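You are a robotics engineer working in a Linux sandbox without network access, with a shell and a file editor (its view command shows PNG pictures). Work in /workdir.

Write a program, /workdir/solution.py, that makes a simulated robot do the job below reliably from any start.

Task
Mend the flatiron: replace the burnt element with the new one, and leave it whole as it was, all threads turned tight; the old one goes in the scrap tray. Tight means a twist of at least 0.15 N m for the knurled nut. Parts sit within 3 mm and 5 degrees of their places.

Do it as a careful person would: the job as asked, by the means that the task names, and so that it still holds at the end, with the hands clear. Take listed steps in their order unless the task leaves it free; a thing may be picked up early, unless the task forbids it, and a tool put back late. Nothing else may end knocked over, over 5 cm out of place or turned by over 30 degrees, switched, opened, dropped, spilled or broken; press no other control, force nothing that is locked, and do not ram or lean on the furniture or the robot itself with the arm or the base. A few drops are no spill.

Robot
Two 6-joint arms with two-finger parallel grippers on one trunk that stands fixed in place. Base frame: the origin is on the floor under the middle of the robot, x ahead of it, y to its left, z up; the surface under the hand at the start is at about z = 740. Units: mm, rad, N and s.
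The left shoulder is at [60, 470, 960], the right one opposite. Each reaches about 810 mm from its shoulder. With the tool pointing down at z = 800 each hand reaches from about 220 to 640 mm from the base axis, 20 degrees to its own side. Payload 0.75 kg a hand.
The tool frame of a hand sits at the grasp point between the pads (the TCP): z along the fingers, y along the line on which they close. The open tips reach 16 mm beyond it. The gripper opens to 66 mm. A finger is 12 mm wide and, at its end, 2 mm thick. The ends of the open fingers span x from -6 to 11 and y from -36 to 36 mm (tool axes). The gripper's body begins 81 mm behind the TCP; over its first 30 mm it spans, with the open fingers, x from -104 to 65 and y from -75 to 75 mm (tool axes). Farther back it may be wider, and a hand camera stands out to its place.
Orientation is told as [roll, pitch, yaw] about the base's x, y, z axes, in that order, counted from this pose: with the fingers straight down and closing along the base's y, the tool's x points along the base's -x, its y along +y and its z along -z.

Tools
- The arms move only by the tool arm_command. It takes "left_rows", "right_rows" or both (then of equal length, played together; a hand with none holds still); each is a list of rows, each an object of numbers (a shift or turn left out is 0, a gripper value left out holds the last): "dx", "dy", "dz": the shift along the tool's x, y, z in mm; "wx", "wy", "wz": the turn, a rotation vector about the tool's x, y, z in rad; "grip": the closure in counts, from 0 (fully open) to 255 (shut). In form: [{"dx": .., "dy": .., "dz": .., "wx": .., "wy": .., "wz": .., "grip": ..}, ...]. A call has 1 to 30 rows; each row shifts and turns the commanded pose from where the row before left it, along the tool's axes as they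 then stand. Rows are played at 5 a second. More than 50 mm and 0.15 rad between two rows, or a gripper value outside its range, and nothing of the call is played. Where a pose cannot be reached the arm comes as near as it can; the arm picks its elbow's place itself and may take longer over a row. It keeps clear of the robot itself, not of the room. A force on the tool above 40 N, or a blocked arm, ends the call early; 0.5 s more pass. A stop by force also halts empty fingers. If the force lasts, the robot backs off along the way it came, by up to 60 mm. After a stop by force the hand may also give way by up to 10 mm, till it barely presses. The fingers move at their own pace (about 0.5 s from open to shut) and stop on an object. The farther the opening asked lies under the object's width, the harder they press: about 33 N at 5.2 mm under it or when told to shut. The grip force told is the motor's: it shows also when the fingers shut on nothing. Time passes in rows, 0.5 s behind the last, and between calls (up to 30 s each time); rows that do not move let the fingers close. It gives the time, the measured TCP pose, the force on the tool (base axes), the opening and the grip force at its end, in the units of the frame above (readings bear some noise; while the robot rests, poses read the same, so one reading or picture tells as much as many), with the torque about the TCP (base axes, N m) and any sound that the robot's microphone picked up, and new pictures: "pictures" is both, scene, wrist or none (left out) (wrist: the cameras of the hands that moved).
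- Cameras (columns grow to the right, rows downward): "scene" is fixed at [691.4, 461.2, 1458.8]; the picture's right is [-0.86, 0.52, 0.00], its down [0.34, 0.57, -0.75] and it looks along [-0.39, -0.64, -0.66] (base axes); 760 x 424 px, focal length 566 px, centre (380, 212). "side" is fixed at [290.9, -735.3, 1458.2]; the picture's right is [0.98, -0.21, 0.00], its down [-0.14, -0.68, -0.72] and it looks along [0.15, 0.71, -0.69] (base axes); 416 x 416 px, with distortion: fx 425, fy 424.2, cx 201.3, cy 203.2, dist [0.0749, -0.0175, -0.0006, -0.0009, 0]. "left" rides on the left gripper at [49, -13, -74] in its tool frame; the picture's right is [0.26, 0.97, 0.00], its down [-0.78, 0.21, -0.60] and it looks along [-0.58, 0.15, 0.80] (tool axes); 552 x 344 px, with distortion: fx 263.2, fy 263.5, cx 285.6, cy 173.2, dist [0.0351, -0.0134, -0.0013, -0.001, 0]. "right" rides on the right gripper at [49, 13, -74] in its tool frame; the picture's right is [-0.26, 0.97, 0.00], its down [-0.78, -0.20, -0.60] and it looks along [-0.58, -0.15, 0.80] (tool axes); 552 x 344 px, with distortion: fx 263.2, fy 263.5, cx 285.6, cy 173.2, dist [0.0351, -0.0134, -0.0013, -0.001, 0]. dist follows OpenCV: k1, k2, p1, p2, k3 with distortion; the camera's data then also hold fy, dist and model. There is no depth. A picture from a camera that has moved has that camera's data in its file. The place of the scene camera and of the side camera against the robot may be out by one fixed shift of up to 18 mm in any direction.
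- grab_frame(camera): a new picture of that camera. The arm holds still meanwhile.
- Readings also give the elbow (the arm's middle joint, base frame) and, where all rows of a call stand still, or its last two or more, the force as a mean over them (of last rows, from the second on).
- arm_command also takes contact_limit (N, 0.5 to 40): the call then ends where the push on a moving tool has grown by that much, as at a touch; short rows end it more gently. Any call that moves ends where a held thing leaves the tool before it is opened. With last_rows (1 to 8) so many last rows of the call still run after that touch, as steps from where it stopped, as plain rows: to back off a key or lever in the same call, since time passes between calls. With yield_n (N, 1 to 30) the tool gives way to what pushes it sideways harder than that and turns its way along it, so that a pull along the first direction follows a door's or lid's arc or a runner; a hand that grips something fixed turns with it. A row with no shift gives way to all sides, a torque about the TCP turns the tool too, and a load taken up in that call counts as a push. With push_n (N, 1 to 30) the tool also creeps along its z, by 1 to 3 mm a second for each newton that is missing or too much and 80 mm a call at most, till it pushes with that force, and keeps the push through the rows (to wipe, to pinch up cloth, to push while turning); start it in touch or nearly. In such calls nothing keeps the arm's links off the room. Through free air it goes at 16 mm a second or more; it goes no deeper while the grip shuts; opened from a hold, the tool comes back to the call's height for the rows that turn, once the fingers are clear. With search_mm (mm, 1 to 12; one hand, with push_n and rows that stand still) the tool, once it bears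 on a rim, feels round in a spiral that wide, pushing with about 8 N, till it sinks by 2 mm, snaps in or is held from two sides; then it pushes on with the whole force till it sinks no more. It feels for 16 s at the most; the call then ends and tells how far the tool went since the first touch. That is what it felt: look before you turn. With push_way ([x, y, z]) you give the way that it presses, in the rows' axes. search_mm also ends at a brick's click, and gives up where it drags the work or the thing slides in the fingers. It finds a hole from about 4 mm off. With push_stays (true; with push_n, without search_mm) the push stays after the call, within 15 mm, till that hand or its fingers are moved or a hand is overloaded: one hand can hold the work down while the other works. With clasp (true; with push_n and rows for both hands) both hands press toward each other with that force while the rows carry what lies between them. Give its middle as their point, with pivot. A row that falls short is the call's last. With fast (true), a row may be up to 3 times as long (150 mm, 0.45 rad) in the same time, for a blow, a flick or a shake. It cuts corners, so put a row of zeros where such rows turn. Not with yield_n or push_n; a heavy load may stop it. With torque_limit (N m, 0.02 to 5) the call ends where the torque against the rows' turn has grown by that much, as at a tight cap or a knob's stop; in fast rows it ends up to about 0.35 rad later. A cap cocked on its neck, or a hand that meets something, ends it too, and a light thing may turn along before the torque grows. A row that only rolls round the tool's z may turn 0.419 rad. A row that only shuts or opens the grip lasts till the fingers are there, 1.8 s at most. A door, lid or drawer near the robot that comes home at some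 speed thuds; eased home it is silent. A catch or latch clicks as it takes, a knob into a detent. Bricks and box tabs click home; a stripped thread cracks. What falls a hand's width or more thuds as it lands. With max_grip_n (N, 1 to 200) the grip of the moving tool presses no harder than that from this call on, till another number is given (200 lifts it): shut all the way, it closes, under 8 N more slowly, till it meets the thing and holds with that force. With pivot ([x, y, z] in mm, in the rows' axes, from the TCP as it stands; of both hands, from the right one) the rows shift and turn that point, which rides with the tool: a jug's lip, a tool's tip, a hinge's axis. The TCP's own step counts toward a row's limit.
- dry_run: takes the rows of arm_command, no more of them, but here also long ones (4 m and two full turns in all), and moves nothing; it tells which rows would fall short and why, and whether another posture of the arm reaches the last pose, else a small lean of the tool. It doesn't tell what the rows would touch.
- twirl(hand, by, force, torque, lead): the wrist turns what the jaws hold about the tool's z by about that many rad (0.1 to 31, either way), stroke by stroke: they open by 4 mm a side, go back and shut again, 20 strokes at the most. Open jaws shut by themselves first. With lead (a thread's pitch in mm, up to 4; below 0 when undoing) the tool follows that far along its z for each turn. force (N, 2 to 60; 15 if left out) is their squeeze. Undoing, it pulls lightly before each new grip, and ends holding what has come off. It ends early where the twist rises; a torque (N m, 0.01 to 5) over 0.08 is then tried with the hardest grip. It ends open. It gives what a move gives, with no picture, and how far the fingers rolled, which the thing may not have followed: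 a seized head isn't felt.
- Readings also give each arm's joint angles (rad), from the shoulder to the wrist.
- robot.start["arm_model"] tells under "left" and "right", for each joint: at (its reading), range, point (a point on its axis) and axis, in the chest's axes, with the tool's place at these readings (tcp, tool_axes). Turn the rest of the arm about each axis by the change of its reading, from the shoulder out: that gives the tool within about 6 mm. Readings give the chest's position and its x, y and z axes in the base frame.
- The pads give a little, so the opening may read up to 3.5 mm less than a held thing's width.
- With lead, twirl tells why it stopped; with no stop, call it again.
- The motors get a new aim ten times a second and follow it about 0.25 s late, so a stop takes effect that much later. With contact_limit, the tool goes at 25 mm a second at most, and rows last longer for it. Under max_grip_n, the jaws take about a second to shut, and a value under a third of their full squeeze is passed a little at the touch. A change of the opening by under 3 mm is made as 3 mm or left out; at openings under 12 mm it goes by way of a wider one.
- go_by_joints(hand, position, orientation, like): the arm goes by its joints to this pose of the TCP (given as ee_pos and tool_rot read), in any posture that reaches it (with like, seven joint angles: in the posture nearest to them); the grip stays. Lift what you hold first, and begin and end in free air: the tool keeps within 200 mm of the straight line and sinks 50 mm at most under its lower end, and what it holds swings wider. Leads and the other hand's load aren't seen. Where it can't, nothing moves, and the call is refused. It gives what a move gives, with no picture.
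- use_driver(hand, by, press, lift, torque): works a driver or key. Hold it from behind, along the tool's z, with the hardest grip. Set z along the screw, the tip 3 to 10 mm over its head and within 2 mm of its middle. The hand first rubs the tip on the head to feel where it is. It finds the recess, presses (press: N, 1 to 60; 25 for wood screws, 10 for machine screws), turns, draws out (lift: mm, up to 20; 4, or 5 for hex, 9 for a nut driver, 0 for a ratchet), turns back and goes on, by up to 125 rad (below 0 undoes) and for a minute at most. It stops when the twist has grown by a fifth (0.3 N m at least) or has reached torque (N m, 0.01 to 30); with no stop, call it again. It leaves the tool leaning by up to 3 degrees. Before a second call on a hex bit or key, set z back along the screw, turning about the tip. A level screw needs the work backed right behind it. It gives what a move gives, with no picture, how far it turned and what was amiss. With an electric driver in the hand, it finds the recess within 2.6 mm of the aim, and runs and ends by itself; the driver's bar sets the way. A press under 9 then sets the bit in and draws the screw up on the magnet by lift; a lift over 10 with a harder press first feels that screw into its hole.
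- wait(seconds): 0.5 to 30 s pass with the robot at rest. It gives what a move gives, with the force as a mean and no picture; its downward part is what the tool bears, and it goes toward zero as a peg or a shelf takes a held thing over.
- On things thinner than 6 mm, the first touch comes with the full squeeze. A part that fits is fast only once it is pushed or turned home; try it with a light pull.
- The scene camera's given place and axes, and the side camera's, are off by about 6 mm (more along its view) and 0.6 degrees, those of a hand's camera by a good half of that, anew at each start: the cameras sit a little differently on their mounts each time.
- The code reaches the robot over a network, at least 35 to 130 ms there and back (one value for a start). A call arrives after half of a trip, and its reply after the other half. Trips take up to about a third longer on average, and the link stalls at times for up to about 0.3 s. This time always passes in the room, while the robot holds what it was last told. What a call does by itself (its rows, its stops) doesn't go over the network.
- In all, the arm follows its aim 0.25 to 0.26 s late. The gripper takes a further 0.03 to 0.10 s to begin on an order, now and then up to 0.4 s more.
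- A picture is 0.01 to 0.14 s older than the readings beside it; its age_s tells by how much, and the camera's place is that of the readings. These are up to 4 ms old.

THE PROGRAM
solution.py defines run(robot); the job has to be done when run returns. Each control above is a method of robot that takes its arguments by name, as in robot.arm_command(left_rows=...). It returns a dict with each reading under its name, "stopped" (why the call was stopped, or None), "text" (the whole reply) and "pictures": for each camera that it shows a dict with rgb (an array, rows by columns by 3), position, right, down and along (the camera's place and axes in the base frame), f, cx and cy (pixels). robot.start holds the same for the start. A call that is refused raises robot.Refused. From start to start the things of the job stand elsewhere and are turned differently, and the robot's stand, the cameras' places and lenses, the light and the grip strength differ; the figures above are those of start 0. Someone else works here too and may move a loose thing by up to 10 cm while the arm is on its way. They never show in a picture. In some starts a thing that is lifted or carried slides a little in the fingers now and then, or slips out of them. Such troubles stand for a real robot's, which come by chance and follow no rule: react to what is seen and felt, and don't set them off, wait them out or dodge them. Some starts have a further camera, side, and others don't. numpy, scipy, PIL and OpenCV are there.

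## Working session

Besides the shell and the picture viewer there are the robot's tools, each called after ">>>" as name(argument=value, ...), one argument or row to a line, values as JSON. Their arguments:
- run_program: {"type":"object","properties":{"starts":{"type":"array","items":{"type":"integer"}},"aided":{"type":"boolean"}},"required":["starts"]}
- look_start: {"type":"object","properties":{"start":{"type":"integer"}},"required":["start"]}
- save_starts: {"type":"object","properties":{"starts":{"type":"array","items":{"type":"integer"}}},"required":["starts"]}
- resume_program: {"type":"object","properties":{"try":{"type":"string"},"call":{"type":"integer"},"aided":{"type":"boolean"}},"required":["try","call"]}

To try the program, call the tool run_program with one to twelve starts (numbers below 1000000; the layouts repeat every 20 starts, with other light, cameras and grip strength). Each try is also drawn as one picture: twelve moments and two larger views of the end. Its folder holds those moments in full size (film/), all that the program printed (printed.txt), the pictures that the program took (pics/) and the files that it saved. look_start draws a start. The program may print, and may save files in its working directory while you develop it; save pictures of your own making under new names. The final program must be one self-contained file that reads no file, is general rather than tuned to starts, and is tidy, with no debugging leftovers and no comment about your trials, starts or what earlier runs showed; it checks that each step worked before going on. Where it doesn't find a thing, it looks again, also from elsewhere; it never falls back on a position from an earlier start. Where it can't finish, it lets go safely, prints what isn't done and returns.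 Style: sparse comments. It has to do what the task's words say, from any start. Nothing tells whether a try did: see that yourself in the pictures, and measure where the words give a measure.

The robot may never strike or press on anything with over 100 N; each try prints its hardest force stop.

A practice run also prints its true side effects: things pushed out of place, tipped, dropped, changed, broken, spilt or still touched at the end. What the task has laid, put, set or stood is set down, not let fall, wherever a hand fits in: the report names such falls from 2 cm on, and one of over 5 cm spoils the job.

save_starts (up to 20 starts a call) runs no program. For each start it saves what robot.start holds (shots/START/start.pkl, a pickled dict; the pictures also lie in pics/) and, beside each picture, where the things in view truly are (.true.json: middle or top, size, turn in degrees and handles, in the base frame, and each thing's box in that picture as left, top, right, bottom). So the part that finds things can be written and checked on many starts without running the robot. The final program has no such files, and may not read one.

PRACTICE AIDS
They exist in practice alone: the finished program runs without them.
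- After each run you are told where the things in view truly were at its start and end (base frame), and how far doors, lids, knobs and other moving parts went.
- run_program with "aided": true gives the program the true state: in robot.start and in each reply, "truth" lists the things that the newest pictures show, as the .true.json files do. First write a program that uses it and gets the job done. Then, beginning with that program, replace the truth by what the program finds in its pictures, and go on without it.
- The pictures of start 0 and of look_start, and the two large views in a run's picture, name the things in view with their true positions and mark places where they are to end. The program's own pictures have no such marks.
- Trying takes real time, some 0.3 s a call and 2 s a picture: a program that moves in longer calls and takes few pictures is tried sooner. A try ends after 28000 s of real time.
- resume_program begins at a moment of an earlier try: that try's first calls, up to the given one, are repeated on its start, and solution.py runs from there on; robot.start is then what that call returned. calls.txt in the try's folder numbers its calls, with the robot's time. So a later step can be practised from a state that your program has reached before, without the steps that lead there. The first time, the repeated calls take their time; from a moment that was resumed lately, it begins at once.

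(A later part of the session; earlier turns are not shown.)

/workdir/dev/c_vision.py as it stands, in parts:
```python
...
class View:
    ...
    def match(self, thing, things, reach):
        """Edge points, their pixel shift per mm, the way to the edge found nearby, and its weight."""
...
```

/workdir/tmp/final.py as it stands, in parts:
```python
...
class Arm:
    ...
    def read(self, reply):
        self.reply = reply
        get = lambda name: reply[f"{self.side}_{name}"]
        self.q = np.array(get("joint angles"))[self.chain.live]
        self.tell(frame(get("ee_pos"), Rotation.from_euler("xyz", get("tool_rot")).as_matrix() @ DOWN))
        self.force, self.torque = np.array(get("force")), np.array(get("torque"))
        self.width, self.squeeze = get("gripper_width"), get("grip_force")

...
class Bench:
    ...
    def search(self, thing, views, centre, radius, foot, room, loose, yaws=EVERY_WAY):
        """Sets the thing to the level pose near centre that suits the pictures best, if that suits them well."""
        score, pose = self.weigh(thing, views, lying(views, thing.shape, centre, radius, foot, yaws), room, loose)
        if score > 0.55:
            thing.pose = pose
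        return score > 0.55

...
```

>>> run_program(
  starts=[408,409,410,411,412,413,414,415,416,417,418,419],
  aided=false,
)

```text
start 408: the program ran to its end; ended at 1352 s after 641 calls; force stops 0; side effects: none; picture: runs/031_start408/film.png
truly, at the start (base frame, mm): new element middle [360.0, 206.0, 773.0], turned -90.0 degrees; iron cover middle [360.0, -38.0, 804.0], turned -90.0 degrees; knurled nut middle [360.0, -102.0, 802.0], turned -90.0 degrees; knurled nut middle [360.0, 53.0, 802.0], turned -90.0 degrees; scrap top [420.0, -243.0, 756.0], turned -90.0 degrees; sole plate middle [360.0, -38.0, 779.0], turned -90.0 degrees; scrap tray middle [420.0, -243.0, 763.0], turned -90.0 degrees; iron repair board middle [420.0, 0.0, 751.0], turned -90.0 degrees; thread cop middle [390.0, 375.0, 775.0], turned -90.0 degrees; wedge pusher middle [472.0, 375.0, 791.0], turned -90.0 degrees; binding tape roll middle [308.0, 375.0, 750.0], turned -90.0 degrees; coil drift middle [532.0, 375.0, 803.0], turned -90.0 degrees; tool stand middle [502.0, 375.0, 754.0], turned -90.0 degrees; flatiron leaflet middle [713.0, 10.0, 873.0], turned -87.0 degrees
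truly, at the end (base frame, mm): new element middle [361.0, -34.0, 773.0], turned -90.0 degrees; iron cover middle [361.0, -36.0, 804.0], turned -90.0 degrees; knurled nut middle [361.0, -101.0, 802.0], turned 90.0 degrees; knurled nut middle [361.0, 54.0, 802.0], turned -149.0 degrees; burnt element middle [422.0, -241.0, 767.0], turned -180.0 degrees; scrap top [420.0, -242.0, 756.0], turned -90.0 degrees; thread cop middle [390.0, 375.0, 775.0], turned -90.0 degrees; wedge pusher middle [472.0, 375.0, 791.0], turned -90.0 degrees; binding tape roll middle [308.0, 375.0, 750.0], turned -90.0 degrees; duster middle [403.0, 563.0, 771.0], its own corners [[386.0, 565.0, 751.0], [421.0, 477.0, 764.0], [403.0, 604.0, 767.0], [433.0, 663.0, 768.0]], 18% lying open; coil drift middle [532.0, 375.0, 803.0], turned -90.0 degrees; tool stand middle [502.0, 375.0, 754.0], turned -90.0 degrees; scrap tray middle [420.0, -242.0, 763.0], turned -90.0 degrees; caddy middle [430.0, 550.0, 790.0], turned -90.0 degrees; caddy leaflet middle [734.0, 470.0, 873.0], turned -90.0 degrees
the front nut slipped out of the fingers; trying again
The flatiron is mended.

start 409: the program ran to its end; ended at 1266 s after 583 calls; force stops 0; side effects: none; picture: runs/031_start409/film.png
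truly, at the start (base frame, mm): new element middle [410.0, 206.0, 773.0], turned -90.0 degrees; iron cover middle [410.0, -38.0, 804.0], turned -90.0 degrees; knurled nut middle [410.0, -102.0, 802.0], turned -90.0 degrees; knurled nut middle [410.0, 53.0, 802.0], turned -90.0 degrees; scrap top [470.0, -243.0, 756.0], turned -90.0 degrees; scrap tray middle [470.0, -243.0, 763.0], turned -90.0 degrees; sole plate middle [410.0, -39.0, 779.0], turned -90.0 degrees; iron repair board middle [470.0, 0.0, 751.0], turned -90.0 degrees; binding tape roll middle [358.0, 375.0, 750.0], turned -90.0 degrees; thread cop middle [440.0, 375.0, 775.0], turned -90.0 degrees; wedge pusher middle [522.0, 375.0, 791.0], turned -90.0 degrees
truly, at the end (base frame, mm): new element middle [411.0, -37.0, 773.0], turned -91.0 degrees; iron cover middle [411.0, -40.0, 804.0], turned -91.0 degrees; knurled nut middle [410.0, -104.0, 802.0], turned -142.0 degrees; knurled nut middle [412.0, 51.0, 802.0], turned -180.0 degrees; burnt element middle [471.0, -240.0, 767.0], turned 180.0 degrees; scrap top [471.0, -243.0, 756.0], turned -90.0 degrees; thread cop middle [440.0, 375.0, 775.0], turned -90.0 degrees; binding tape roll middle [358.0, 375.0, 750.0], turned -90.0 degrees; wedge pusher middle [522.0, 375.0, 791.0], turned -90.0 degrees; duster middle [453.0, 563.0, 771.0], its own corners [[436.0, 565.0, 751.0], [471.0, 477.0, 764.0], [453.0, 604.0, 767.0], [483.0, 662.0, 768.0]], 18% lying open; coil drift middle [582.0, 375.0, 803.0], turned -90.0 degrees; tool stand middle [552.0, 375.0, 754.0], turned -90.0 degrees; scrap tray middle [471.0, -243.0, 763.0], turned -90.0 degrees; caddy middle [480.0, 550.0, 790.0], turned -90.0 degrees
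the cover has moved; trying again
The flatiron is mended.

start 410: the program ran to its end; ended at 1195 s after 577 calls; force stops 0; side effects: none; picture: runs/031_start410/film.png
truly, at the start (base frame, mm): new element middle [360.0, 206.0, 773.0], turned -90.0 degrees; iron cover middle [360.0, -38.0, 804.0], turned -90.0 degrees; knurled nut middle [360.0, -102.0, 802.0], turned -90.0 degrees; knurled nut middle [360.0, 53.0, 802.0], turned -90.0 degrees; scrap top [420.0, -243.0, 756.0], turned -90.0 degrees; scrap tray middle [420.0, -243.0, 763.0], turned -90.0 degrees; sole plate middle [360.0, -39.0, 779.0], turned -90.0 degrees; iron repair board middle [420.0, 0.0, 751.0], turned -90.0 degrees; thread cop middle [390.0, 375.0, 775.0], turned -90.0 degrees; wedge pusher middle [472.0, 375.0, 791.0], turned -90.0 degrees; binding tape roll middle [308.0, 375.0, 750.0], turned -90.0 degrees; coil drift middle [532.0, 375.0, 803.0], turned -90.0 degrees; tool stand middle [502.0, 375.0, 754.0], turned -90.0 degrees
truly, at the end (base frame, mm): new element middle [360.0, -38.0, 773.0], turned -90.0 degrees; iron cover middle [361.0, -40.0, 804.0], turned -91.0 degrees; knurled nut middle [360.0, -105.0, 802.0], turned 160.0 degrees; knurled nut middle [362.0, 50.0, 802.0], turned -133.0 degrees; burnt element middle [420.0, -242.0, 767.0], turned 179.0 degrees; scrap top [420.0, -243.0, 756.0], turned -90.0 degrees; thread cop middle [390.0, 375.0, 775.0], turned -90.0 degrees; wedge pusher middle [472.0, 375.0, 791.0], turned -90.0 degrees; binding tape roll middle [308.0, 375.0, 750.0], turned -90.0 degrees; duster middle [403.0, 563.0, 771.0], its own corners [[386.0, 565.0, 751.0], [421.0, 477.0, 764.0], [403.0, 604.0, 767.0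], [433.0, 662.0, 768.0]], 18% lying open; coil drift middle [532.0, 375.0, 803.0], turned -90.0 degrees; tool stand middle [502.0, 375.0, 754.0], turned -90.0 degrees; scrap tray middle [420.0, -243.0, 763.0], turned -90.0 degrees; caddy middle [430.0, 550.0, 790.0], turned -90.0 degrees; caddy leaflet middle [734.0, 470.0, 873.0], turned -90.0 degrees
The flatiron is mended.

start 411: the program ran to its end; ended at 1154 s after 550 calls; force stops 0; side effects: none; picture: runs/031_start411/film.png
truly, at the start (base frame, mm): new element middle [360.0, 206.0, 773.0], turned -90.0 degrees; iron cover middle [360.0, -38.0, 804.0], turned -90.0 degrees; knurled nut middle [360.0, -102.0, 802.0], turned -90.0 degrees; knurled nut middle [360.0, 53.0, 802.0], turned -90.0 degrees; scrap top [420.0, -243.0, 756.0], turned -90.0 degrees; sole plate middle [360.0, -39.0, 779.0], turned -90.0 degrees; scrap tray middle [420.0, -243.0, 763.0], turned -90.0 degrees; iron repair board middle [420.0, 0.0, 751.0], turned -90.0 degrees; thread cop middle [390.0, 375.0, 775.0], turned -90.0 degrees; binding tape roll middle [308.0, 375.0, 750.0], turned -90.0 degrees; wedge pusher middle [472.0, 375.0, 791.0], turned -90.0 degrees
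truly, at the end (base frame, mm): new element middle [360.0, -35.0, 773.0], turned -91.0 degrees; iron cover middle [360.0, -38.0, 804.0], turned -92.0 degrees; knurled nut middle [359.0, -103.0, 802.0], turned -51.0 degrees; knurled nut middle [362.0, 52.0, 802.0], turned -69.0 degrees; burnt element middle [422.0, -243.0, 767.0], turned -179.0 degrees; scrap top [420.0, -243.0, 756.0], turned -90.0 degrees; thread cop middle [390.0, 375.0, 775.0], turned -90.0 degrees; wedge pusher middle [472.0, 375.0, 791.0], turned -90.0 degrees; binding tape roll middle [308.0, 375.0, 750.0], turned -90.0 degrees; coil drift middle [532.0, 375.0, 803.0], turned -90.0 degrees; duster middle [403.0, 563.0, 771.0], its own corners [[386.0, 565.0, 751.0], [421.0, 477.0, 764.0], [403.0, 604.0, 767.0], [433.0, 662.0, 768.0]], 18% lying open; tool stand middle [502.0, 375.0, 754.0], turned -90.0 degrees; scrap tray middle [420.0, -243.0, 763.0], turned -90.0 degrees; caddy middle [430.0, 550.0, 790.0], turned -90.0 degrees; caddy leaflet middle [734.0, 470.0, 873.0], turned -90.0 degrees
The flatiron is mended.

start 412: the program ran to its end; ended at 1424 s after 690 calls; force stops 0; side effects: none; picture: runs/031_start412/film.png
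truly, at the start (base frame, mm): new element middle [460.0, 106.0, 773.0], turned -90.0 degrees; iron cover middle [460.0, -138.0, 804.0], turned -90.0 degrees; knurled nut middle [460.0, -202.0, 802.0], turned -90.0 degrees; knurled nut middle [460.0, -47.0, 802.0], turned -90.0 degrees; scrap top [520.0, -343.0, 756.0], turned -90.0 degrees; scrap tray middle [520.0, -343.0, 763.0], turned -90.0 degrees; binding tape roll middle [408.0, 275.0, 750.0], turned -90.0 degrees; thread cop middle [490.0, 275.0, 775.0], turned -90.0 degrees; sole plate middle [460.0, -139.0, 779.0], turned -90.0 degrees; wedge pusher middle [572.0, 275.0, 791.0], turned -90.0 degrees; iron repair board middle [520.0, -100.0, 751.0], turned -90.0 degrees; coil drift middle [632.0, 275.0, 803.0], turned -90.0 degrees; tool stand middle [602.0, 275.0, 754.0], turned -90.0 degrees
truly, at the end (base frame, mm): new element middle [460.0, -132.0, 773.0], turned -90.0 degrees; iron cover middle [461.0, -135.0, 804.0], turned -90.0 degrees; knurled nut middle [460.0, -200.0, 802.0], turned 174.0 degrees; knurled nut middle [461.0, -45.0, 802.0], turned 124.0 degrees; burnt element middle [523.0, -341.0, 767.0], turned 0.0 degrees; scrap top [521.0, -341.0, 756.0], turned -90.0 degrees; duster middle [503.0, 463.0, 771.0], its own corners [[486.0, 465.0, 751.0], [521.0, 377.0, 764.0], [503.0, 504.0, 767.0], [533.0, 562.0, 768.0]], 18% lying open; binding tape roll middle [408.0, 275.0, 750.0], turned -90.0 degrees; thread cop middle [490.0, 275.0, 775.0], turned -90.0 degrees; scrap tray middle [521.0, -341.0, 763.0], turned -90.0 degrees; wedge pusher middle [572.0, 275.0, 791.0], turned -90.0 degrees; caddy middle [530.0, 450.0, 790.0], turned -90.0 degrees; coil drift middle [632.0, 275.0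, 803.0], turned -90.0 degrees; tool stand middle [602.0, 275.0, 754.0], turned -90.0 degrees; sole plate middle [461.0, -136.0, 779.0], turned -90.0 degrees; iron repair board middle [522.0, -98.0, 751.0], turned -90.0 degrees
the burnt element has moved; trying again
The flatiron is mended.

start 413: the program ran to its end; ended at 1248 s after 585 calls; force stops 0; side effects: none; picture: runs/031_start413/film.png
truly, at the start (base frame, mm): new element middle [360.0, 206.0, 773.0], turned -90.0 degrees; iron cover middle [360.0, -38.0, 804.0], turned -90.0 degrees; knurled nut middle [360.0, -102.0, 802.0], turned -90.0 degrees; knurled nut middle [360.0, 53.0, 802.0], turned -90.0 degrees; scrap top [420.0, -243.0, 756.0], turned -90.0 degrees; scrap tray middle [420.0, -243.0, 763.0], turned -90.0 degrees; sole plate middle [360.0, -39.0, 779.0], turned -90.0 degrees; iron repair board middle [420.0, 0.0, 751.0], turned -90.0 degrees; thread cop middle [390.0, 375.0, 775.0], turned -90.0 degrees; binding tape roll middle [308.0, 375.0, 750.0], turned -90.0 degrees; wedge pusher middle [472.0, 375.0, 791.0], turned -90.0 degrees
truly, at the end (base frame, mm): new element middle [361.0, -36.0, 773.0], turned -91.0 degrees; iron cover middle [361.0, -38.0, 804.0], turned -91.0 degrees; knurled nut middle [359.0, -103.0, 802.0], turned -51.0 degrees; knurled nut middle [362.0, 52.0, 802.0], turned -141.0 degrees; burnt element middle [421.0, -242.0, 767.0], turned 179.0 degrees; scrap top [409.0, -240.0, 756.0], turned -91.0 degrees; thread cop middle [390.0, 375.0, 775.0], turned -90.0 degrees; wedge pusher middle [472.0, 375.0, 791.0], turned -90.0 degrees; binding tape roll middle [308.0, 375.0, 750.0], turned -90.0 degrees; coil drift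 middle [532.0, 375.0, 803.0], turned -90.0 degrees; duster middle [403.0, 563.0, 771.0], its own corners [[386.0, 565.0, 751.0], [421.0, 477.0, 764.0], [403.0, 604.0, 767.0], [433.0, 662.0, 768.0]], 18% lying open; tool stand middle [502.0, 375.0, 754.0], turned -90.0 degrees; scrap tray middle [409.0, -240.0, 763.0], turned -91.0 degrees; caddy middle [430.0, 550.0, 790.0], turned -90.0 degrees; caddy leaflet middle [734.0, 470.0, 873.0], turned -90.0 degrees
The flatiron is mended.

start 414: the program ran to its end; ended at 1379 s after 751 calls; force stops 0; side effects: none; picture: runs/031_start414/film.png
truly, at the start (base frame, mm): new element middle [460.0, 106.0, 773.0], turned -90.0 degrees; iron cover middle [460.0, -138.0, 804.0], turned -90.0 degrees; knurled nut middle [460.0, -202.0, 802.0], turned -90.0 degrees; knurled nut middle [460.0, -47.0, 802.0], turned -90.0 degrees; scrap top [520.0, -343.0, 756.0], turned -90.0 degrees; scrap tray middle [520.0, -343.0, 763.0], turned -90.0 degrees; sole plate middle [460.0, -139.0, 779.0], turned -90.0 degrees; binding tape roll middle [408.0, 275.0, 750.0], turned -90.0 degrees; thread cop middle [490.0, 275.0, 775.0], turned -90.0 degrees; iron repair board middle [520.0, -100.0, 751.0], turned -90.0 degrees; wedge pusher middle [572.0, 275.0, 791.0], turned -90.0 degrees; flatiron leaflet middle [804.0, -208.0, 873.0], turned -97.0 degrees
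truly, at the end (base frame, mm): new element middle [459.0, -134.0, 773.0], turned -91.0 degrees; iron cover middle [459.0, -136.0, 804.0], turned -91.0 degrees; knurled nut middle [458.0, -201.0, 802.0], turned 66.0 degrees; knurled nut middle [461.0, -46.0, 802.0], turned -64.0 degrees; burnt element middle [521.0, -341.0, 767.0], turned -179.0 degrees; scrap top [520.0, -343.0, 756.0], turned -90.0 degrees; duster middle [503.0, 463.0, 771.0], its own corners [[486.0, 465.0, 751.0], [521.0, 377.0, 764.0], [503.0, 504.0, 767.0], [533.0, 562.0, 768.0]], 18% lying open; binding tape roll middle [408.0, 275.0, 750.0], turned -90.0 degrees; thread cop middle [490.0, 275.0, 775.0], turned -90.0 degrees; scrap tray middle [520.0, -343.0, 763.0], turned -90.0 degrees; wedge pusher middle [572.0, 275.0, 791.0], turned -90.0 degrees; caddy middle [530.0, 450.0, 790.0], turned -90.0 degrees; coil drift middle [632.0, 275.0, 803.0], turned -90.0 degrees; tool stand middle [602.0, 275.0, 754.0], turned -90.0 degrees; sole plate middle [459.0, -138.0, 779.0], turned -91.0 degrees
The flatiron is mended.

start 415: the program ran to its end; ended at 1388 s after 708 calls; force stops 0; side effects: none; picture: runs/031_start415/film.png
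truly, at the start (base frame, mm): new element middle [410.0, 156.0, 773.0], turned -90.0 degrees; iron cover middle [410.0, -88.0, 804.0], turned -90.0 degrees; knurled nut middle [410.0, -152.0, 802.0], turned -90.0 degrees; knurled nut middle [410.0, 3.0, 802.0], turned -90.0 degrees; scrap top [470.0, -293.0, 756.0], turned -90.0 degrees; sole plate middle [410.0, -89.0, 779.0], turned -90.0 degrees; iron repair board middle [470.0, -50.0, 751.0], turned -90.0 degrees; scrap tray middle [470.0, -293.0, 763.0], turned -90.0 degrees; binding tape roll middle [358.0, 325.0, 750.0], turned -90.0 degrees; thread cop middle [440.0, 325.0, 775.0], turned -90.0 degrees; wedge pusher middle [522.0, 325.0, 791.0], turned -90.0 degrees
truly, at the end (base frame, mm): new element middle [413.0, -82.0, 773.0], turned -91.0 degrees; iron cover middle [412.0, -85.0, 804.0], turned -91.0 degrees; knurled nut middle [411.0, -150.0, 802.0], turned 167.0 degrees; knurled nut middle [414.0, 5.0, 802.0], turned 134.0 degrees; burnt element middle [472.0, -290.0, 767.0], turned 180.0 degrees; scrap top [471.0, -292.0, 756.0], turned -90.0 degrees; binding tape roll middle [358.0, 325.0, 750.0], turned -90.0 degrees; thread cop middle [440.0, 325.0, 775.0], turned -90.0 degrees; wedge pusher middle [522.0, 325.0, 791.0], turned -90.0 degrees; scrap tray middle [471.0, -292.0, 763.0], turned -90.0 degrees; caddy middle [480.0, 500.0, 790.0], turned -90.0 degrees; coil drift middle [582.0, 325.0, 803.0], turned -90.0 degrees; tool stand middle [552.0, 325.0, 754.0], turned -90.0 degrees; sole plate middle [412.0, -86.0, 779.0], turned -91.0 degrees
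the left arm cannot reach [411.  -6. 835.]; trying again
The flatiron is mended.

start 416: the program ran to its end; ended at 1385 s after 700 calls; force stops 0; side effects: none; picture: runs/031_start416/film.png
truly, at the start (base frame, mm): new element middle [410.0, 156.0, 773.0], turned -90.0 degrees; iron cover middle [410.0, -88.0, 804.0], turned -90.0 degrees; knurled nut middle [410.0, -152.0, 802.0], turned -90.0 degrees; knurled nut middle [410.0, 3.0, 802.0], turned -90.0 degrees; scrap top [470.0, -293.0, 756.0], turned -90.0 degrees; sole plate middle [410.0, -88.0, 779.0], turned -90.0 degrees; scrap tray middle [470.0, -293.0, 763.0], turned -90.0 degrees; binding tape roll middle [358.0, 325.0, 750.0], turned -90.0 degrees; iron repair board middle [470.0, -50.0, 751.0], turned -90.0 degrees; thread cop middle [440.0, 325.0, 775.0], turned -90.0 degrees; wedge pusher middle [522.0, 325.0, 791.0], turned -90.0 degrees
truly, at the end (base frame, mm): new element middle [412.0, -83.0, 773.0], turned -90.0 degrees; iron cover middle [413.0, -87.0, 804.0], turned -90.0 degrees; knurled nut middle [413.0, -152.0, 802.0], turned 45.0 degrees; knurled nut middle [412.0, 3.0, 802.0], turned 141.0 degrees; burnt element middle [474.0, -294.0, 767.0], turned -180.0 degrees; scrap top [472.0, -293.0, 756.0], turned -90.0 degrees; thread cop middle [440.0, 325.0, 775.0], turned -90.0 degrees; binding tape roll middle [358.0, 325.0, 750.0], turned -90.0 degrees; duster middle [453.0, 513.0, 771.0], its own corners [[436.0, 515.0, 751.0], [471.0, 427.0, 764.0], [453.0, 554.0, 767.0], [483.0, 613.0, 768.0]], 18% lying open; wedge pusher middle [522.0, 325.0, 791.0], turned -90.0 degrees; scrap tray middle [472.0, -293.0, 763.0], turned -90.0 degrees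; caddy middle [480.0, 500.0, 790.0], turned -90.0 degrees; coil drift middle [582.0, 325.0, 803.0], turned -90.0 degrees; tool stand middle [552.0, 325.0, 754.0], turned -90.0 degrees; sole plate middle [413.0, -88.0, 779.0], turned -90.0 degrees
The flatiron is mended.

start 417: the program ran to its end; ended at 1250 s after 587 calls; force stops 0; side effects: none; picture: runs/031_start417/film.png
truly, at the start (base frame, mm): new element middle [360.0, 206.0, 773.0], turned -90.0 degrees; iron cover middle [360.0, -38.0, 804.0], turned -90.0 degrees; knurled nut middle [360.0, -102.0, 802.0], turned -90.0 degrees; knurled nut middle [360.0, 53.0, 802.0], turned -90.0 degrees; scrap top [420.0, -243.0, 756.0], turned -90.0 degrees; sole plate middle [360.0, -39.0, 779.0], turned -90.0 degrees; scrap tray middle [420.0, -243.0, 763.0], turned -90.0 degrees; iron repair board middle [420.0, 0.0, 751.0], turned -90.0 degrees; thread cop middle [390.0, 375.0, 775.0], turned -90.0 degrees; binding tape roll middle [308.0, 375.0, 750.0], turned -90.0 degrees; coil drift middle [532.0, 375.0, 803.0], turned -90.0 degrees
truly, at the end (base frame, mm): new element middle [362.0, -38.0, 773.0], turned -91.0 degrees; iron cover middle [362.0, -40.0, 804.0], turned -91.0 degrees; knurled nut middle [361.0, -105.0, 802.0], turned 168.0 degrees; knurled nut middle [362.0, 50.0, 802.0], turned -50.0 degrees; burnt element middle [421.0, -243.0, 767.0], turned -179.0 degrees; scrap top [421.0, -243.0, 756.0], turned -90.0 degrees; thread cop middle [390.0, 375.0, 775.0], turned -90.0 degrees; binding tape roll middle [308.0, 375.0, 750.0], turned -90.0 degrees; coil drift middle [532.0, 375.0, 803.0], turned -90.0 degrees; tool stand middle [502.0, 375.0, 754.0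], turned -90.0 degrees; scrap tray middle [421.0, -243.0, 763.0], turned -90.0 degrees; caddy middle [430.0, 550.0, 790.0], turned -90.0 degrees; caddy leaflet middle [734.0, 470.0, 873.0], turned -90.0 degrees
the left arm was stopped: stopped in row 30 (left hand): the held thing left the tool; the commanded pose is now the measured one; trying again
The flatiron is mended.

start 418: the program ran to its end; ended at 1188 s after 599 calls; force stops 0; side effects: none; picture: runs/031_start418/film.png
truly, at the start (base frame, mm): new element middle [360.0, 206.0, 773.0], turned -90.0 degrees; iron cover middle [360.0, -38.0, 804.0], turned -90.0 degrees; knurled nut middle [360.0, -102.0, 802.0], turned -90.0 degrees; knurled nut middle [360.0, 53.0, 802.0], turned -90.0 degrees; scrap top [420.0, -243.0, 756.0], turned -90.0 degrees; sole plate middle [360.0, -39.0, 779.0], turned -90.0 degrees; scrap tray middle [420.0, -243.0, 763.0], turned -90.0 degrees; iron repair board middle [420.0, 0.0, 751.0], turned -90.0 degrees; thread cop middle [390.0, 375.0, 775.0], turned -90.0 degrees; wedge pusher middle [472.0, 375.0, 791.0], turned -90.0 degrees; binding tape roll middle [308.0, 375.0, 750.0], turned -90.0 degrees; coil drift middle [532.0, 375.0, 803.0], turned -90.0 degrees; tool stand middle [502.0, 375.0, 754.0], turned -90.0 degrees
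truly, at the end (base frame, mm): new element middle [361.0, -37.0, 773.0], turned -91.0 degrees; iron cover middle [361.0, -41.0, 804.0], turned -91.0 degrees; knurled nut middle [360.0, -105.0, 802.0], turned -104.0 degrees; knurled nut middle [362.0, 50.0, 802.0], turned -82.0 degrees; burnt element middle [421.0, -241.0, 767.0], turned 180.0 degrees; scrap top [420.0, -243.0, 756.0], turned -90.0 degrees; thread cop middle [390.0, 375.0, 775.0], turned -90.0 degrees; wedge pusher middle [472.0, 375.0, 791.0], turned -90.0 degrees; binding tape roll middle [308.0, 375.0, 750.0], turned -90.0 degrees; duster middle [403.0, 563.0, 771.0], its own corners [[386.0, 565.0, 751.0], [421.0, 477.0, 764.0], [403.0, 604.0, 767.0], [433.0, 662.0, 768.0]], 18% lying open; tool stand middle [502.0, 375.0, 754.0], turned -90.0 degrees; caddy middle [430.0, 550.0, 790.0], turned -90.0 degrees; scrap tray middle [420.0, -243.0, 763.0], turned -90.0 degrees; caddy leaflet middle [734.0, 470.0, 873.0], turned -90.0 degrees
The flatiron is mended.

start 419: the program ran to its end; ended at 1191 s after 558 calls; force stops 0; side effects: none; picture: runs/031_start419/film.png
truly, at the start (base frame, mm): new element middle [410.0, 206.0, 773.0], turned -90.0 degrees; iron cover middle [410.0, -38.0, 804.0], turned -90.0 degrees; knurled nut middle [410.0, -102.0, 802.0], turned -90.0 degrees; knurled nut middle [410.0, 53.0, 802.0], turned -90.0 degrees; scrap top [470.0, -243.0, 756.0], turned -90.0 degrees; scrap tray middle [470.0, -243.0, 763.0], turned -90.0 degrees; sole plate middle [410.0, -39.0, 779.0], turned -90.0 degrees; iron repair board middle [470.0, 0.0, 751.0], turned -90.0 degrees; thread cop middle [440.0, 375.0, 775.0], turned -90.0 degrees;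 binding tape roll middle [358.0, 375.0, 750.0], turned -90.0 degrees; wedge pusher middle [522.0, 375.0, 791.0], turned -90.0 degrees; coil drift middle [582.0, 375.0, 803.0], turned -90.0 degrees; tool stand middle [552.0, 375.0, 754.0], turned -90.0 degrees; flatiron leaflet middle [735.0, -6.0, 873.0], turned -90.0 degrees
truly, at the end (base frame, mm): new element middle [411.0, -37.0, 773.0], turned -90.0 degrees; iron cover middle [411.0, -40.0, 804.0], turned -91.0 degrees; knurled nut middle [410.0, -104.0, 802.0], turned 165.0 degrees; knurled nut middle [412.0, 51.0, 802.0], turned 134.0 degrees; burnt element middle [470.0, -241.0, 767.0], turned 180.0 degrees; scrap top [470.0, -243.0, 756.0], turned -90.0 degrees; binding tape roll middle [358.0, 375.0, 750.0], turned -90.0 degrees; thread cop middle [440.0, 375.0, 775.0], turned -90.0 degrees; wedge pusher middle [522.0, 375.0, 791.0], turned -90.0 degrees; duster middle [453.0, 563.0, 771.0], its own corners [[436.0, 565.0, 751.0], [471.0, 477.0, 764.0], [453.0, 604.0, 767.0], [483.0, 662.0, 768.0]], 18% lying open; coil drift middle [582.0, 375.0, 803.0], turned -90.0 degrees; scrap tray middle [470.0, -243.0, 763.0], turned -90.0 degrees; tool stand middle [552.0, 375.0, 754.0], turned -90.0 degrees; caddy middle [480.0, 550.0, 790.0], turned -90.0 degrees
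The flatiron is mended.
```

View /workdir/runs/031_start408/film.png

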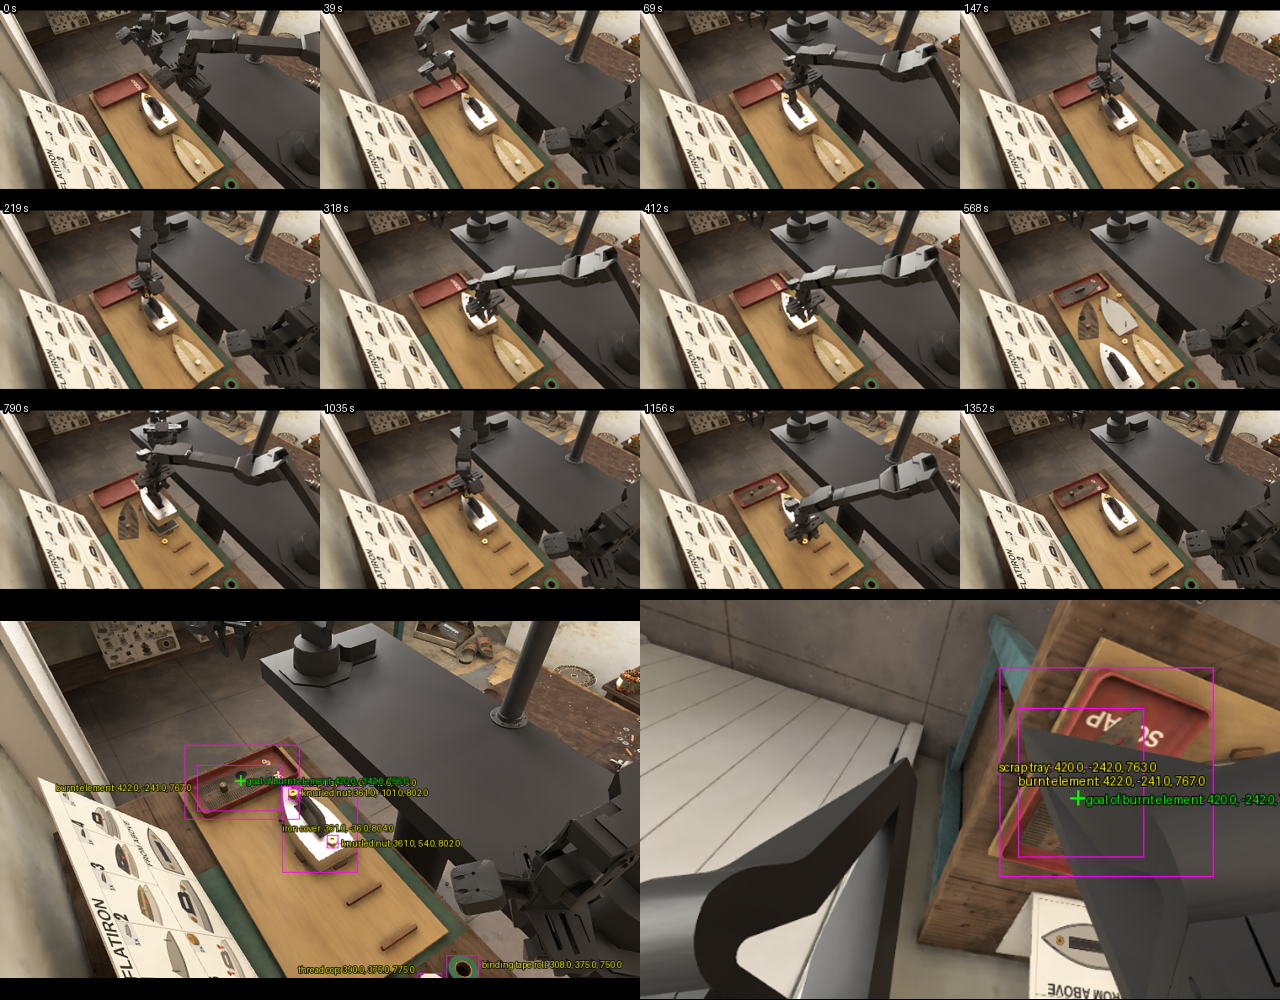

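View /workdir/runs/031_start417/film.png

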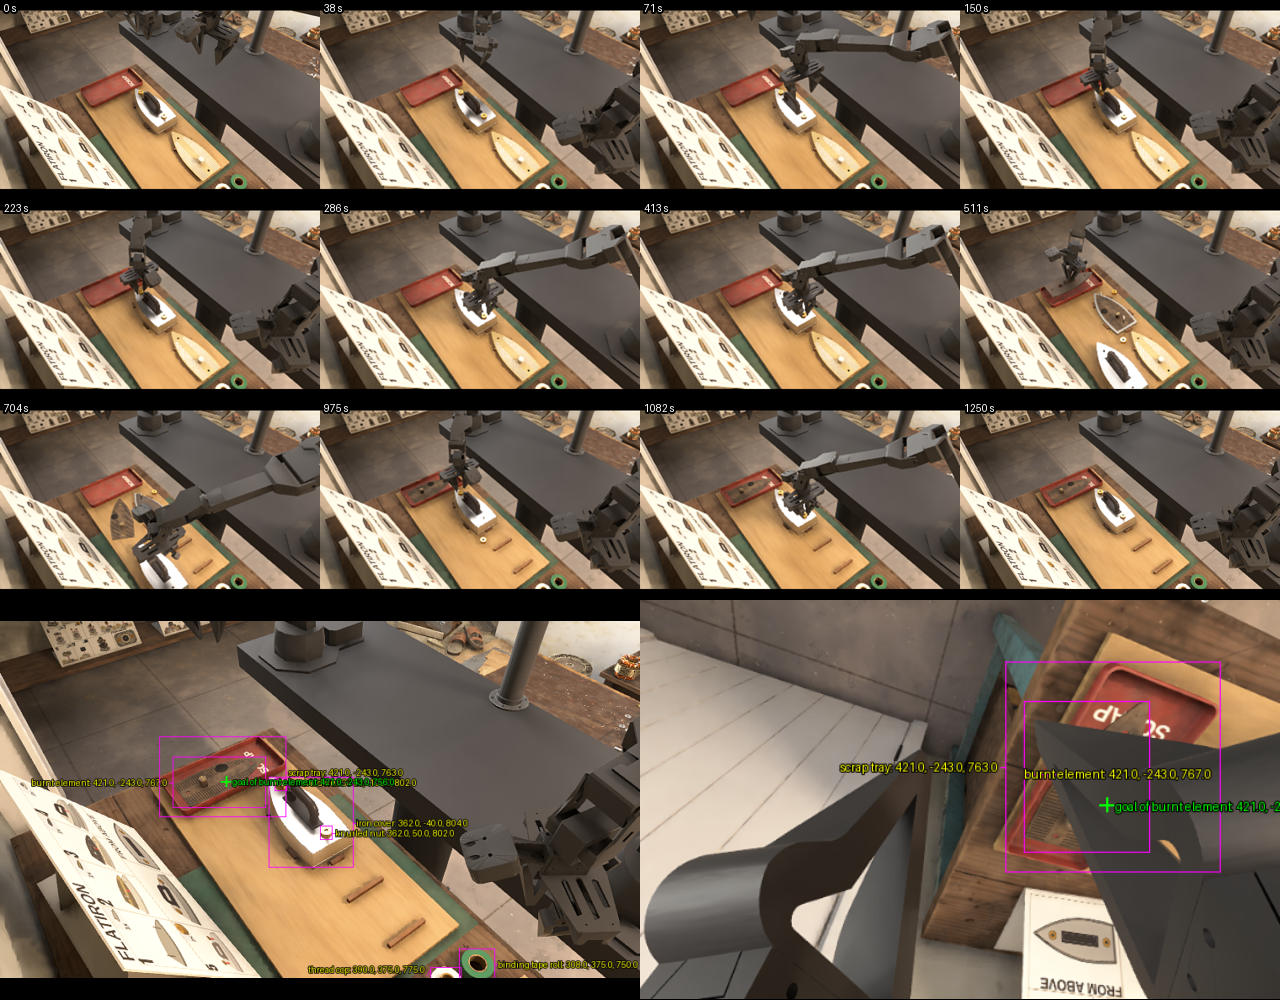

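```bash
cd /workdir && cp solution.py solution_031.py && ls runs/031_start408 && head -5 runs/031_start408/calls.txt && tail -40 runs/031_start408/calls.txt | cut -c1-260
```

```text
calls.txt
film
film.png
pics
printed.txt
solution.py
1 2.9 s arm_command
2 3.7 s arm_command
3 5.7 s arm_command
4 5.8 s grab_frame
5 8.4 s arm_command
602 1239.4 s arm_command
603 1249.2 s arm_command
604 1258.0 s arm_command
605 1258.8 s arm_command
606 1259.8 s arm_command
607 1260.8 s arm_command
608 1261.6 s arm_command
609 1271.1 s arm_command
610 1280.6 s arm_command
611 1289.4 s arm_command
612 1299.2 s arm_command
613 1301.1 s arm_command
614 1302.1 s arm_command
615 1303.1 s arm_command
616 1304.1 s arm_command
617 1305.0 s arm_command
618 1315.1 s arm_command
619 1324.6 s arm_command
620 1325.6 s arm_command
621 1327.2 s arm_command
622 1328.2 s arm_command
623 1328.3 s grab_frame
624 1329.8 s arm_command
625 1331.2 s arm_command
626 1332.2 s arm_command
627 1333.0 s arm_command
628 1335.2 s arm_command
629 1336.4 s arm_command
630 1337.6 s arm_command
631 1338.8 s arm_command
632 1339.8 s arm_command
633 1341.0 s arm_command
634 1342.0 s arm_command
635 1343.0 s arm_command
636 1343.8 s arm_command
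637 1344.8 s arm_command
638 1346.5 s arm_command
639 1347.5 s arm_command
640 1351.3 s arm_command
641 1352.4 s arm_command
```

```bash
cd /workdir && ls runs/031_start408/film | tail -5 && python3 - <<'E'
from PIL import Image, ImageDraw
import glob
ims=[]
for s in range(408,420):
    fs=sorted(glob.glob(f'runs/031_start{s}/film/*'))
    fs=[f for f in fs if 'scene' in f] or fs
    im=Image.open(fs[-1]).convert('RGB')
    w,h=im.size
    im=im.crop((int(w*.18),int(h*.2),int(w*.82),h)).resize((486,339))
    ImageDraw.Draw(im).text((4,4),str(s),fill='yellow')
    ims.append(im)
M=Image.new('RGB',(486*4,339*3))
for k,im in enumerate(ims): M.paste(im,(486*(k%4),339*(k//4)))
M.save('tmp/end031.png')
E
cat dev/devlog.py | head -80; tail -30 runs/030_start342/printed.txt | cut -c1-220
```

```text
07_568s.png
08_790s.png
09_1035s.png
10_1156s.png
11_1352s.png


# ---- dev only
import pickle,time,os,traceback
np.set_printoptions(precision=2,suppress=True,linewidth=190)
LOGF=open('log.txt','w'); LOG=[]; T0=time.time(); CALLS=[0]; LAST=[{}]
def say(*a): print(*a,file=LOGF,flush=True)
def pose6(T): return np.r_[T[:3,3],Rotation.from_matrix(T[:3,:3]).as_euler('xyz',degrees=True)] if T is not None else None
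def truth(d,name): return [(x.get('centre'),x.get('yaw'),x.get('tilt')) for x in d.get('truth',[]) if x['name']==name]
def show(A,tag=''):
    e=A.pose[:3,3]-A.goal[:3,3]
    say(f'#{CALLS[0]} {time.time()-T0:.0f}s t={A.reply["t"]}',tag,A.side[0],'p',A.pose[:3,3].round(1),'e',e.round(1),np.degrees(rotvec(A.pose@inv(A.goal))).round(1),'F',A.force,'T',A.torque,'w',A.width,A.reply[A.side+'_grip_force'],A.reply['stopped'] or '', A.reply.get('sound') or '')
class Counted:
    def __init__(s,r): s.r=r; s.start=r.start; s.Refused=r.Refused
    def __getattr__(s,k):
        f=getattr(s.r,k)
        if time.time()-T0>8000: raise SystemError('too long')
        def g(*a,**kw): CALLS[0]+=1; LAST[0]=f(*a,**kw); return LAST[0]
        return g
_send=Arm.send; Arm.goal=np.eye(4); _move=Arm.move
def move(s,goal,*a,**k): s.goal=goal; _move(s,goal,*a,**k)
Arm.move=move
def send(self,rows,**o):
    try: _send(self,rows,**o)
    finally: show(self,f'{len(rows)}r')
Arm.send=send
_snap=Bench.snap
def snap(self,arm):
    before=arm.pose; v=_snap(self,arm); v.n=CALLS[0]; os.makedirs('v',exist_ok=True)
    pickle.dump(dict(side=arm.side,pic=dict(rgb=v.rgb,f=v.focal[0],fy=v.focal[1],cx=v.centre[0]+.5,cy=v.centre[1]+.5,dist=v.dist),hands={a.side:(a.q,a.width,a.load and a.load.name,a.hold) for a in self.arms},truth=LAST[0].get('truth'),cal={a.side:(a.errors,a.expected,a.told_mount) for a in self.arms},poses={t.name:t.pose for t in self.scene+[self.board]}),open(f'v/{v.n:04d}.pkl','wb'))
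    say(f'#{v.n} snap',arm.side,twist(arm.pose,before)[:3].round(1)); return v
Bench.snap=snap
_weigh=Bench.weigh
def weigh(self,thing,views,*a,**k):
    t=time.time(); old=thing.pose; sc,T=_weigh(self,thing,views,*a,**k)
    say('  search',thing.name,[v.n for v in views][-4:],sc>.55,pose6(T),round(sc,2),'moved',None if old is None else twist(T,old)[:3].round(1),f'{time.time()-t:.1f}s'); return sc,T
Bench.weigh=weigh
def checkpoint(job,name):
    rs=[(x,x.robot) for x in [job,*job.arms]]
    for x,r in rs: x.robot=None
    st={k:v for k,v in job.__dict__.items()}
    def plain(o): return {k:(v.__dict__ if isinstance(v,Chain) else v.name if isinstance(v,Thing) else v) for k,v in o.__dict__.items() if k not in('shape','robot','reply')}
    pickle.dump(dict(calls=CALLS[0],arms=[plain(a) for a in job.arms],things={t.name:plain(t) for t in job.scene+[job.board]},job=dict(fitted=[t.name for t in job.fitted],screwed=[t.name for t in job.screwed],undone={t.name:v for t,v in job.undone.items()},parking={t.name:v for t,v in job.parking.items()},scrapped=job.scrapped)),open(f'ck_{name}.pkl','wb'))
    for x,r in rs: x.robot=r
    say(f'==== checkpoint {name} at call {CALLS[0]}, {time.time()-T0:.0f}s')
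def restore(cls,robot,path):
    now=robot.start; robot.start=pickle.load(open('/workdir/shots/1/start.pkl','rb')); job=cls(robot); robot.start=now
    ck=pickle.load(open(path,'rb')); CALLS[0]=ck['calls']
    things={t.name:t for t in [job.board,job.tray,job.sole,job.old,job.new,job.plate,job.cover,*job.nuts]}
    for n,d in ck['things'].items(): things[n].__dict__.update(d)
    if 'job' in ck:
        d=ck['job']; job.fitted={things[n] for n in d['fitted']}; job.screwed={things[n] for n in d['screwed']}; job.undone={things[n]:v for n,v in d['undone'].items()}; job.parking={things[n]:v for n,v in d.get('parking',{}).items()}; job.scrapped=d.get('scrapped',False)
    for a,d in zip(job.arms,ck['arms']):
        for k,v in d.items():
            if k in('chain','real'): c=copy.copy(a.chain); c.__dict__=dict(v); v=c
            if k=='load' and v: v=things[v]
            setattr(a,k,v)
        a.read(now)
    return job
def showcal(job):
    for a in job.arms: say('  cal',a.errors*([57.3]*6+([1]*3+[57.3]*3)*2))
def rel(job,t): return pose6(inv(job.sole.pose)@t.pose) if job.sole.pose is not None else pose6(t.pose)
def tr():
    return ' '.join(f"{x['name'][:9]}{x.get('centre')}{x.get('yaw')}/{x.get('tilt')}" for x in LAST[0].get('truth',[]) if x['name'] in('new element','pressure plate','iron cover','knurled nut','burnt element','sole plate')).replace('.0','').replace(', ',',')
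def wrapm(name,after):
    f=getattr(Job,name)
    def g(self,*a,**k):
        t=time.time(); r=f(self,*a,**k); say('  '+name,*after(self,r,*a),f'{time.time()-t:.1f}s'); return r
    setattr(Job,name,g)
if 'Job' in globals():
    wrapm('refit',lambda J,r,views,free,*a:([v.n for v in views],r,*[f'{t.name} {t.score:.2f}/{t.seen:.0f} {pose6(t.pose) if t is J.sole else rel(J,t)}' for t in free],tr()))
    wrapm('plan',lambda J,r,t,g:(t.name,round(r[0],2),r[1] and r[1].side,r[1] and pose6(r[2])[3:].round(),r[1] and pose6(r[3])[[0,1,2,5]].round()))
    wrapm('offset',lambda J,r,t:(t.name,np.round(r,2)))
    _trim=Arm.trim
    def trim(s,goal,marks,*a):
        _trim(s,goal,marks,*a); say('  trim',(apply(s.pose,marks)-apply(goal,marks)).round(2).tolist())
    Arm.trim=trim
    wrapm('strokes',lambda J,r,a,n,*_:(round(r,2),'undone',round(J.undone[n],2),'lag6',np.degrees(a.q-a.order)[5].round(1),[(x['centre'],x.get('yaw')) for x in LAST[0].get('truth',[]) if x['name']=='knurled nut']))
    wrapm('pull_tight',lambda J,r,*a:(r,)); wrapm('thread',lambda J,r,*a:(r,)); wrapm('comes_off',lambda J,r,*a:(r,))
    for n in('approach','clasp','lift','release','set_down','watch','recover','share_lane'): wrapm(n,lambda J,r,*a:())
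done
```

View /workdir/tmp/end031.png

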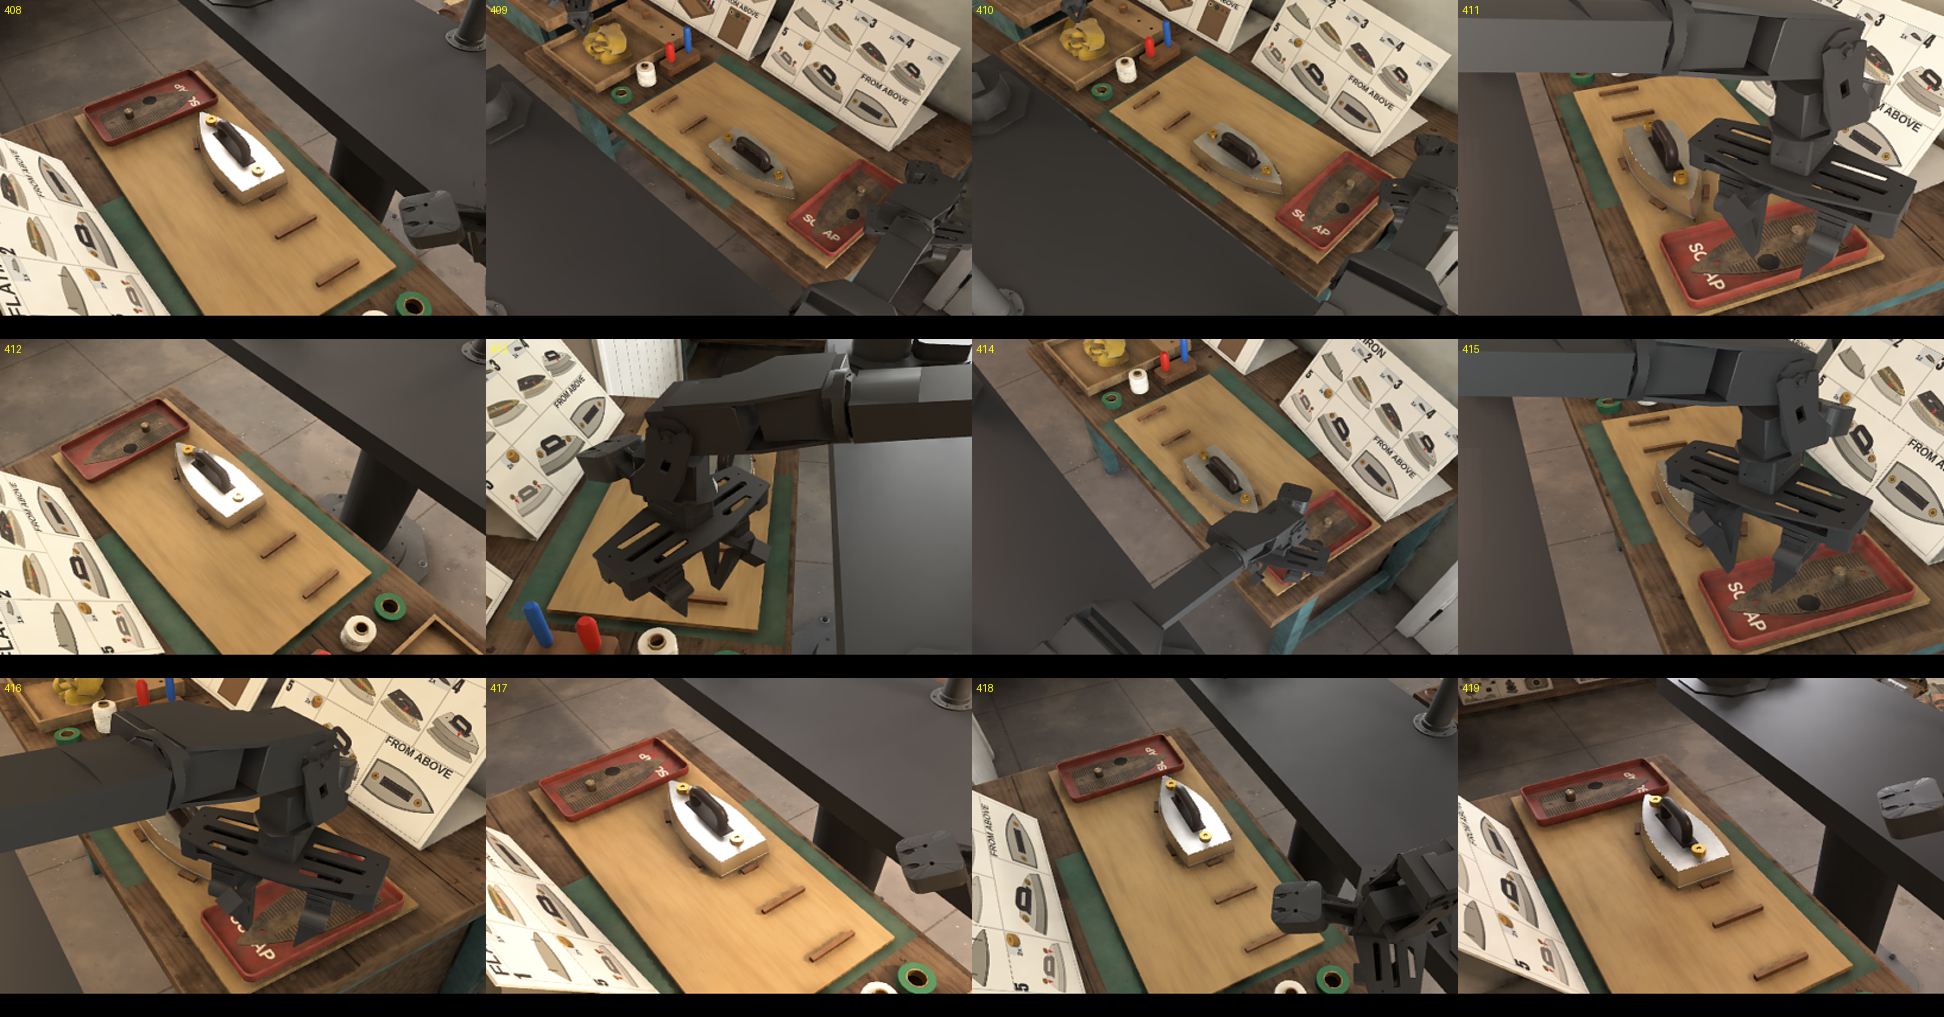

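```bash
cd /workdir && python3 - <<'E'
import glob,re
import numpy as np
for d in sorted(glob.glob('runs/030_*')):
    L=open(d+'/log.txt').read().splitlines()
    out=[]
    free=[]
    for i,l in enumerate(L):
        m=re.match(r'\s+strokes (\S+) undone (\S+)',l)
        if m and 1.5<float(m[2])<5: free.append(float(m[1]))
        if l.strip().startswith('pull_tight'):
            tw=[]
            for k in range(i-1,max(0,i-40),-1):
                if ' 3r ' in L[k]:
                    m=re.search(r'T \[(.*?)\] w (\S+)',L[k])
                    if m and float(m[2])<23: tw.append(float(m[1].split()[2]))
                if 'refit' in L[k]: break
            out.append((l.split()[1],tw[::-1]))
    print(d[-3:],'free',np.min(free),np.max(free),out)
E
```

```text
342 free -0.02 0.1 [('True', [0.06, 0.05, 0.15, 0.13, 0.18, 0.28]), ('True', [0.14, 0.11, -0.01, 0.25, 0.47])]
344 free -0.04 0.08 [('False', [0.14, 0.23, 0.22, 0.22, 0.13, -0.05, 0.21]), ('True', [0.04, 0.05, 0.36]), ('True', [0.1, 0.38])]
345 free -0.01 0.06 [('True', [0.21, 0.15, 0.02, 0.29]), ('True', [0.34])]
346 free -0.06 0.07 [('True', [0.25, 0.4]), ('True', [-0.06, 0.14, 0.39])]
348 free -0.02 0.08 [('True', [0.32]), ('True', [0.12, 0.21, 0.29])]
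349 free -0.03 0.07 [('True', [0.23, 0.45]), ('True', [0.17, 0.12, 0.06, 0.28])]
352 free -0.03 0.06 [('True', [0.16, 0.25, 0.15, 0.04, 0.09, 0.25, 0.35]), ('True', [0.01, 0.22, 0.5])]
354 free -0.01 0.06 [('True', [0.31]), ('True', [0.23, 0.26, 0.17, 0.1, 0.03, 0.29])]
355 free 0.0 0.08 [('True', [0.35]), ('True', [0.1, -0.07, 0.26, 0.44])]
357 free -0.01 0.09 [('False', [-0.02, 0.02, 0.07, 0.05, 0.09, 0.01, 0.02]), ('True', [0.36]), ('True', [0.29])]
358 free -0.02 0.07 [('False', [0.19, 0.18, 0.26, 0.2, 0.1, -0.03, 0.2]), ('True', [0.23, 0.39]), ('True', [0.25, 0.16, 0.12, 0.04, 0.3])]
359 free -0.04 0.11 [('True', [0.28]), ('True', [0.17, 0.22, 0.07, 0.01, 0.22, 0.33])]
```

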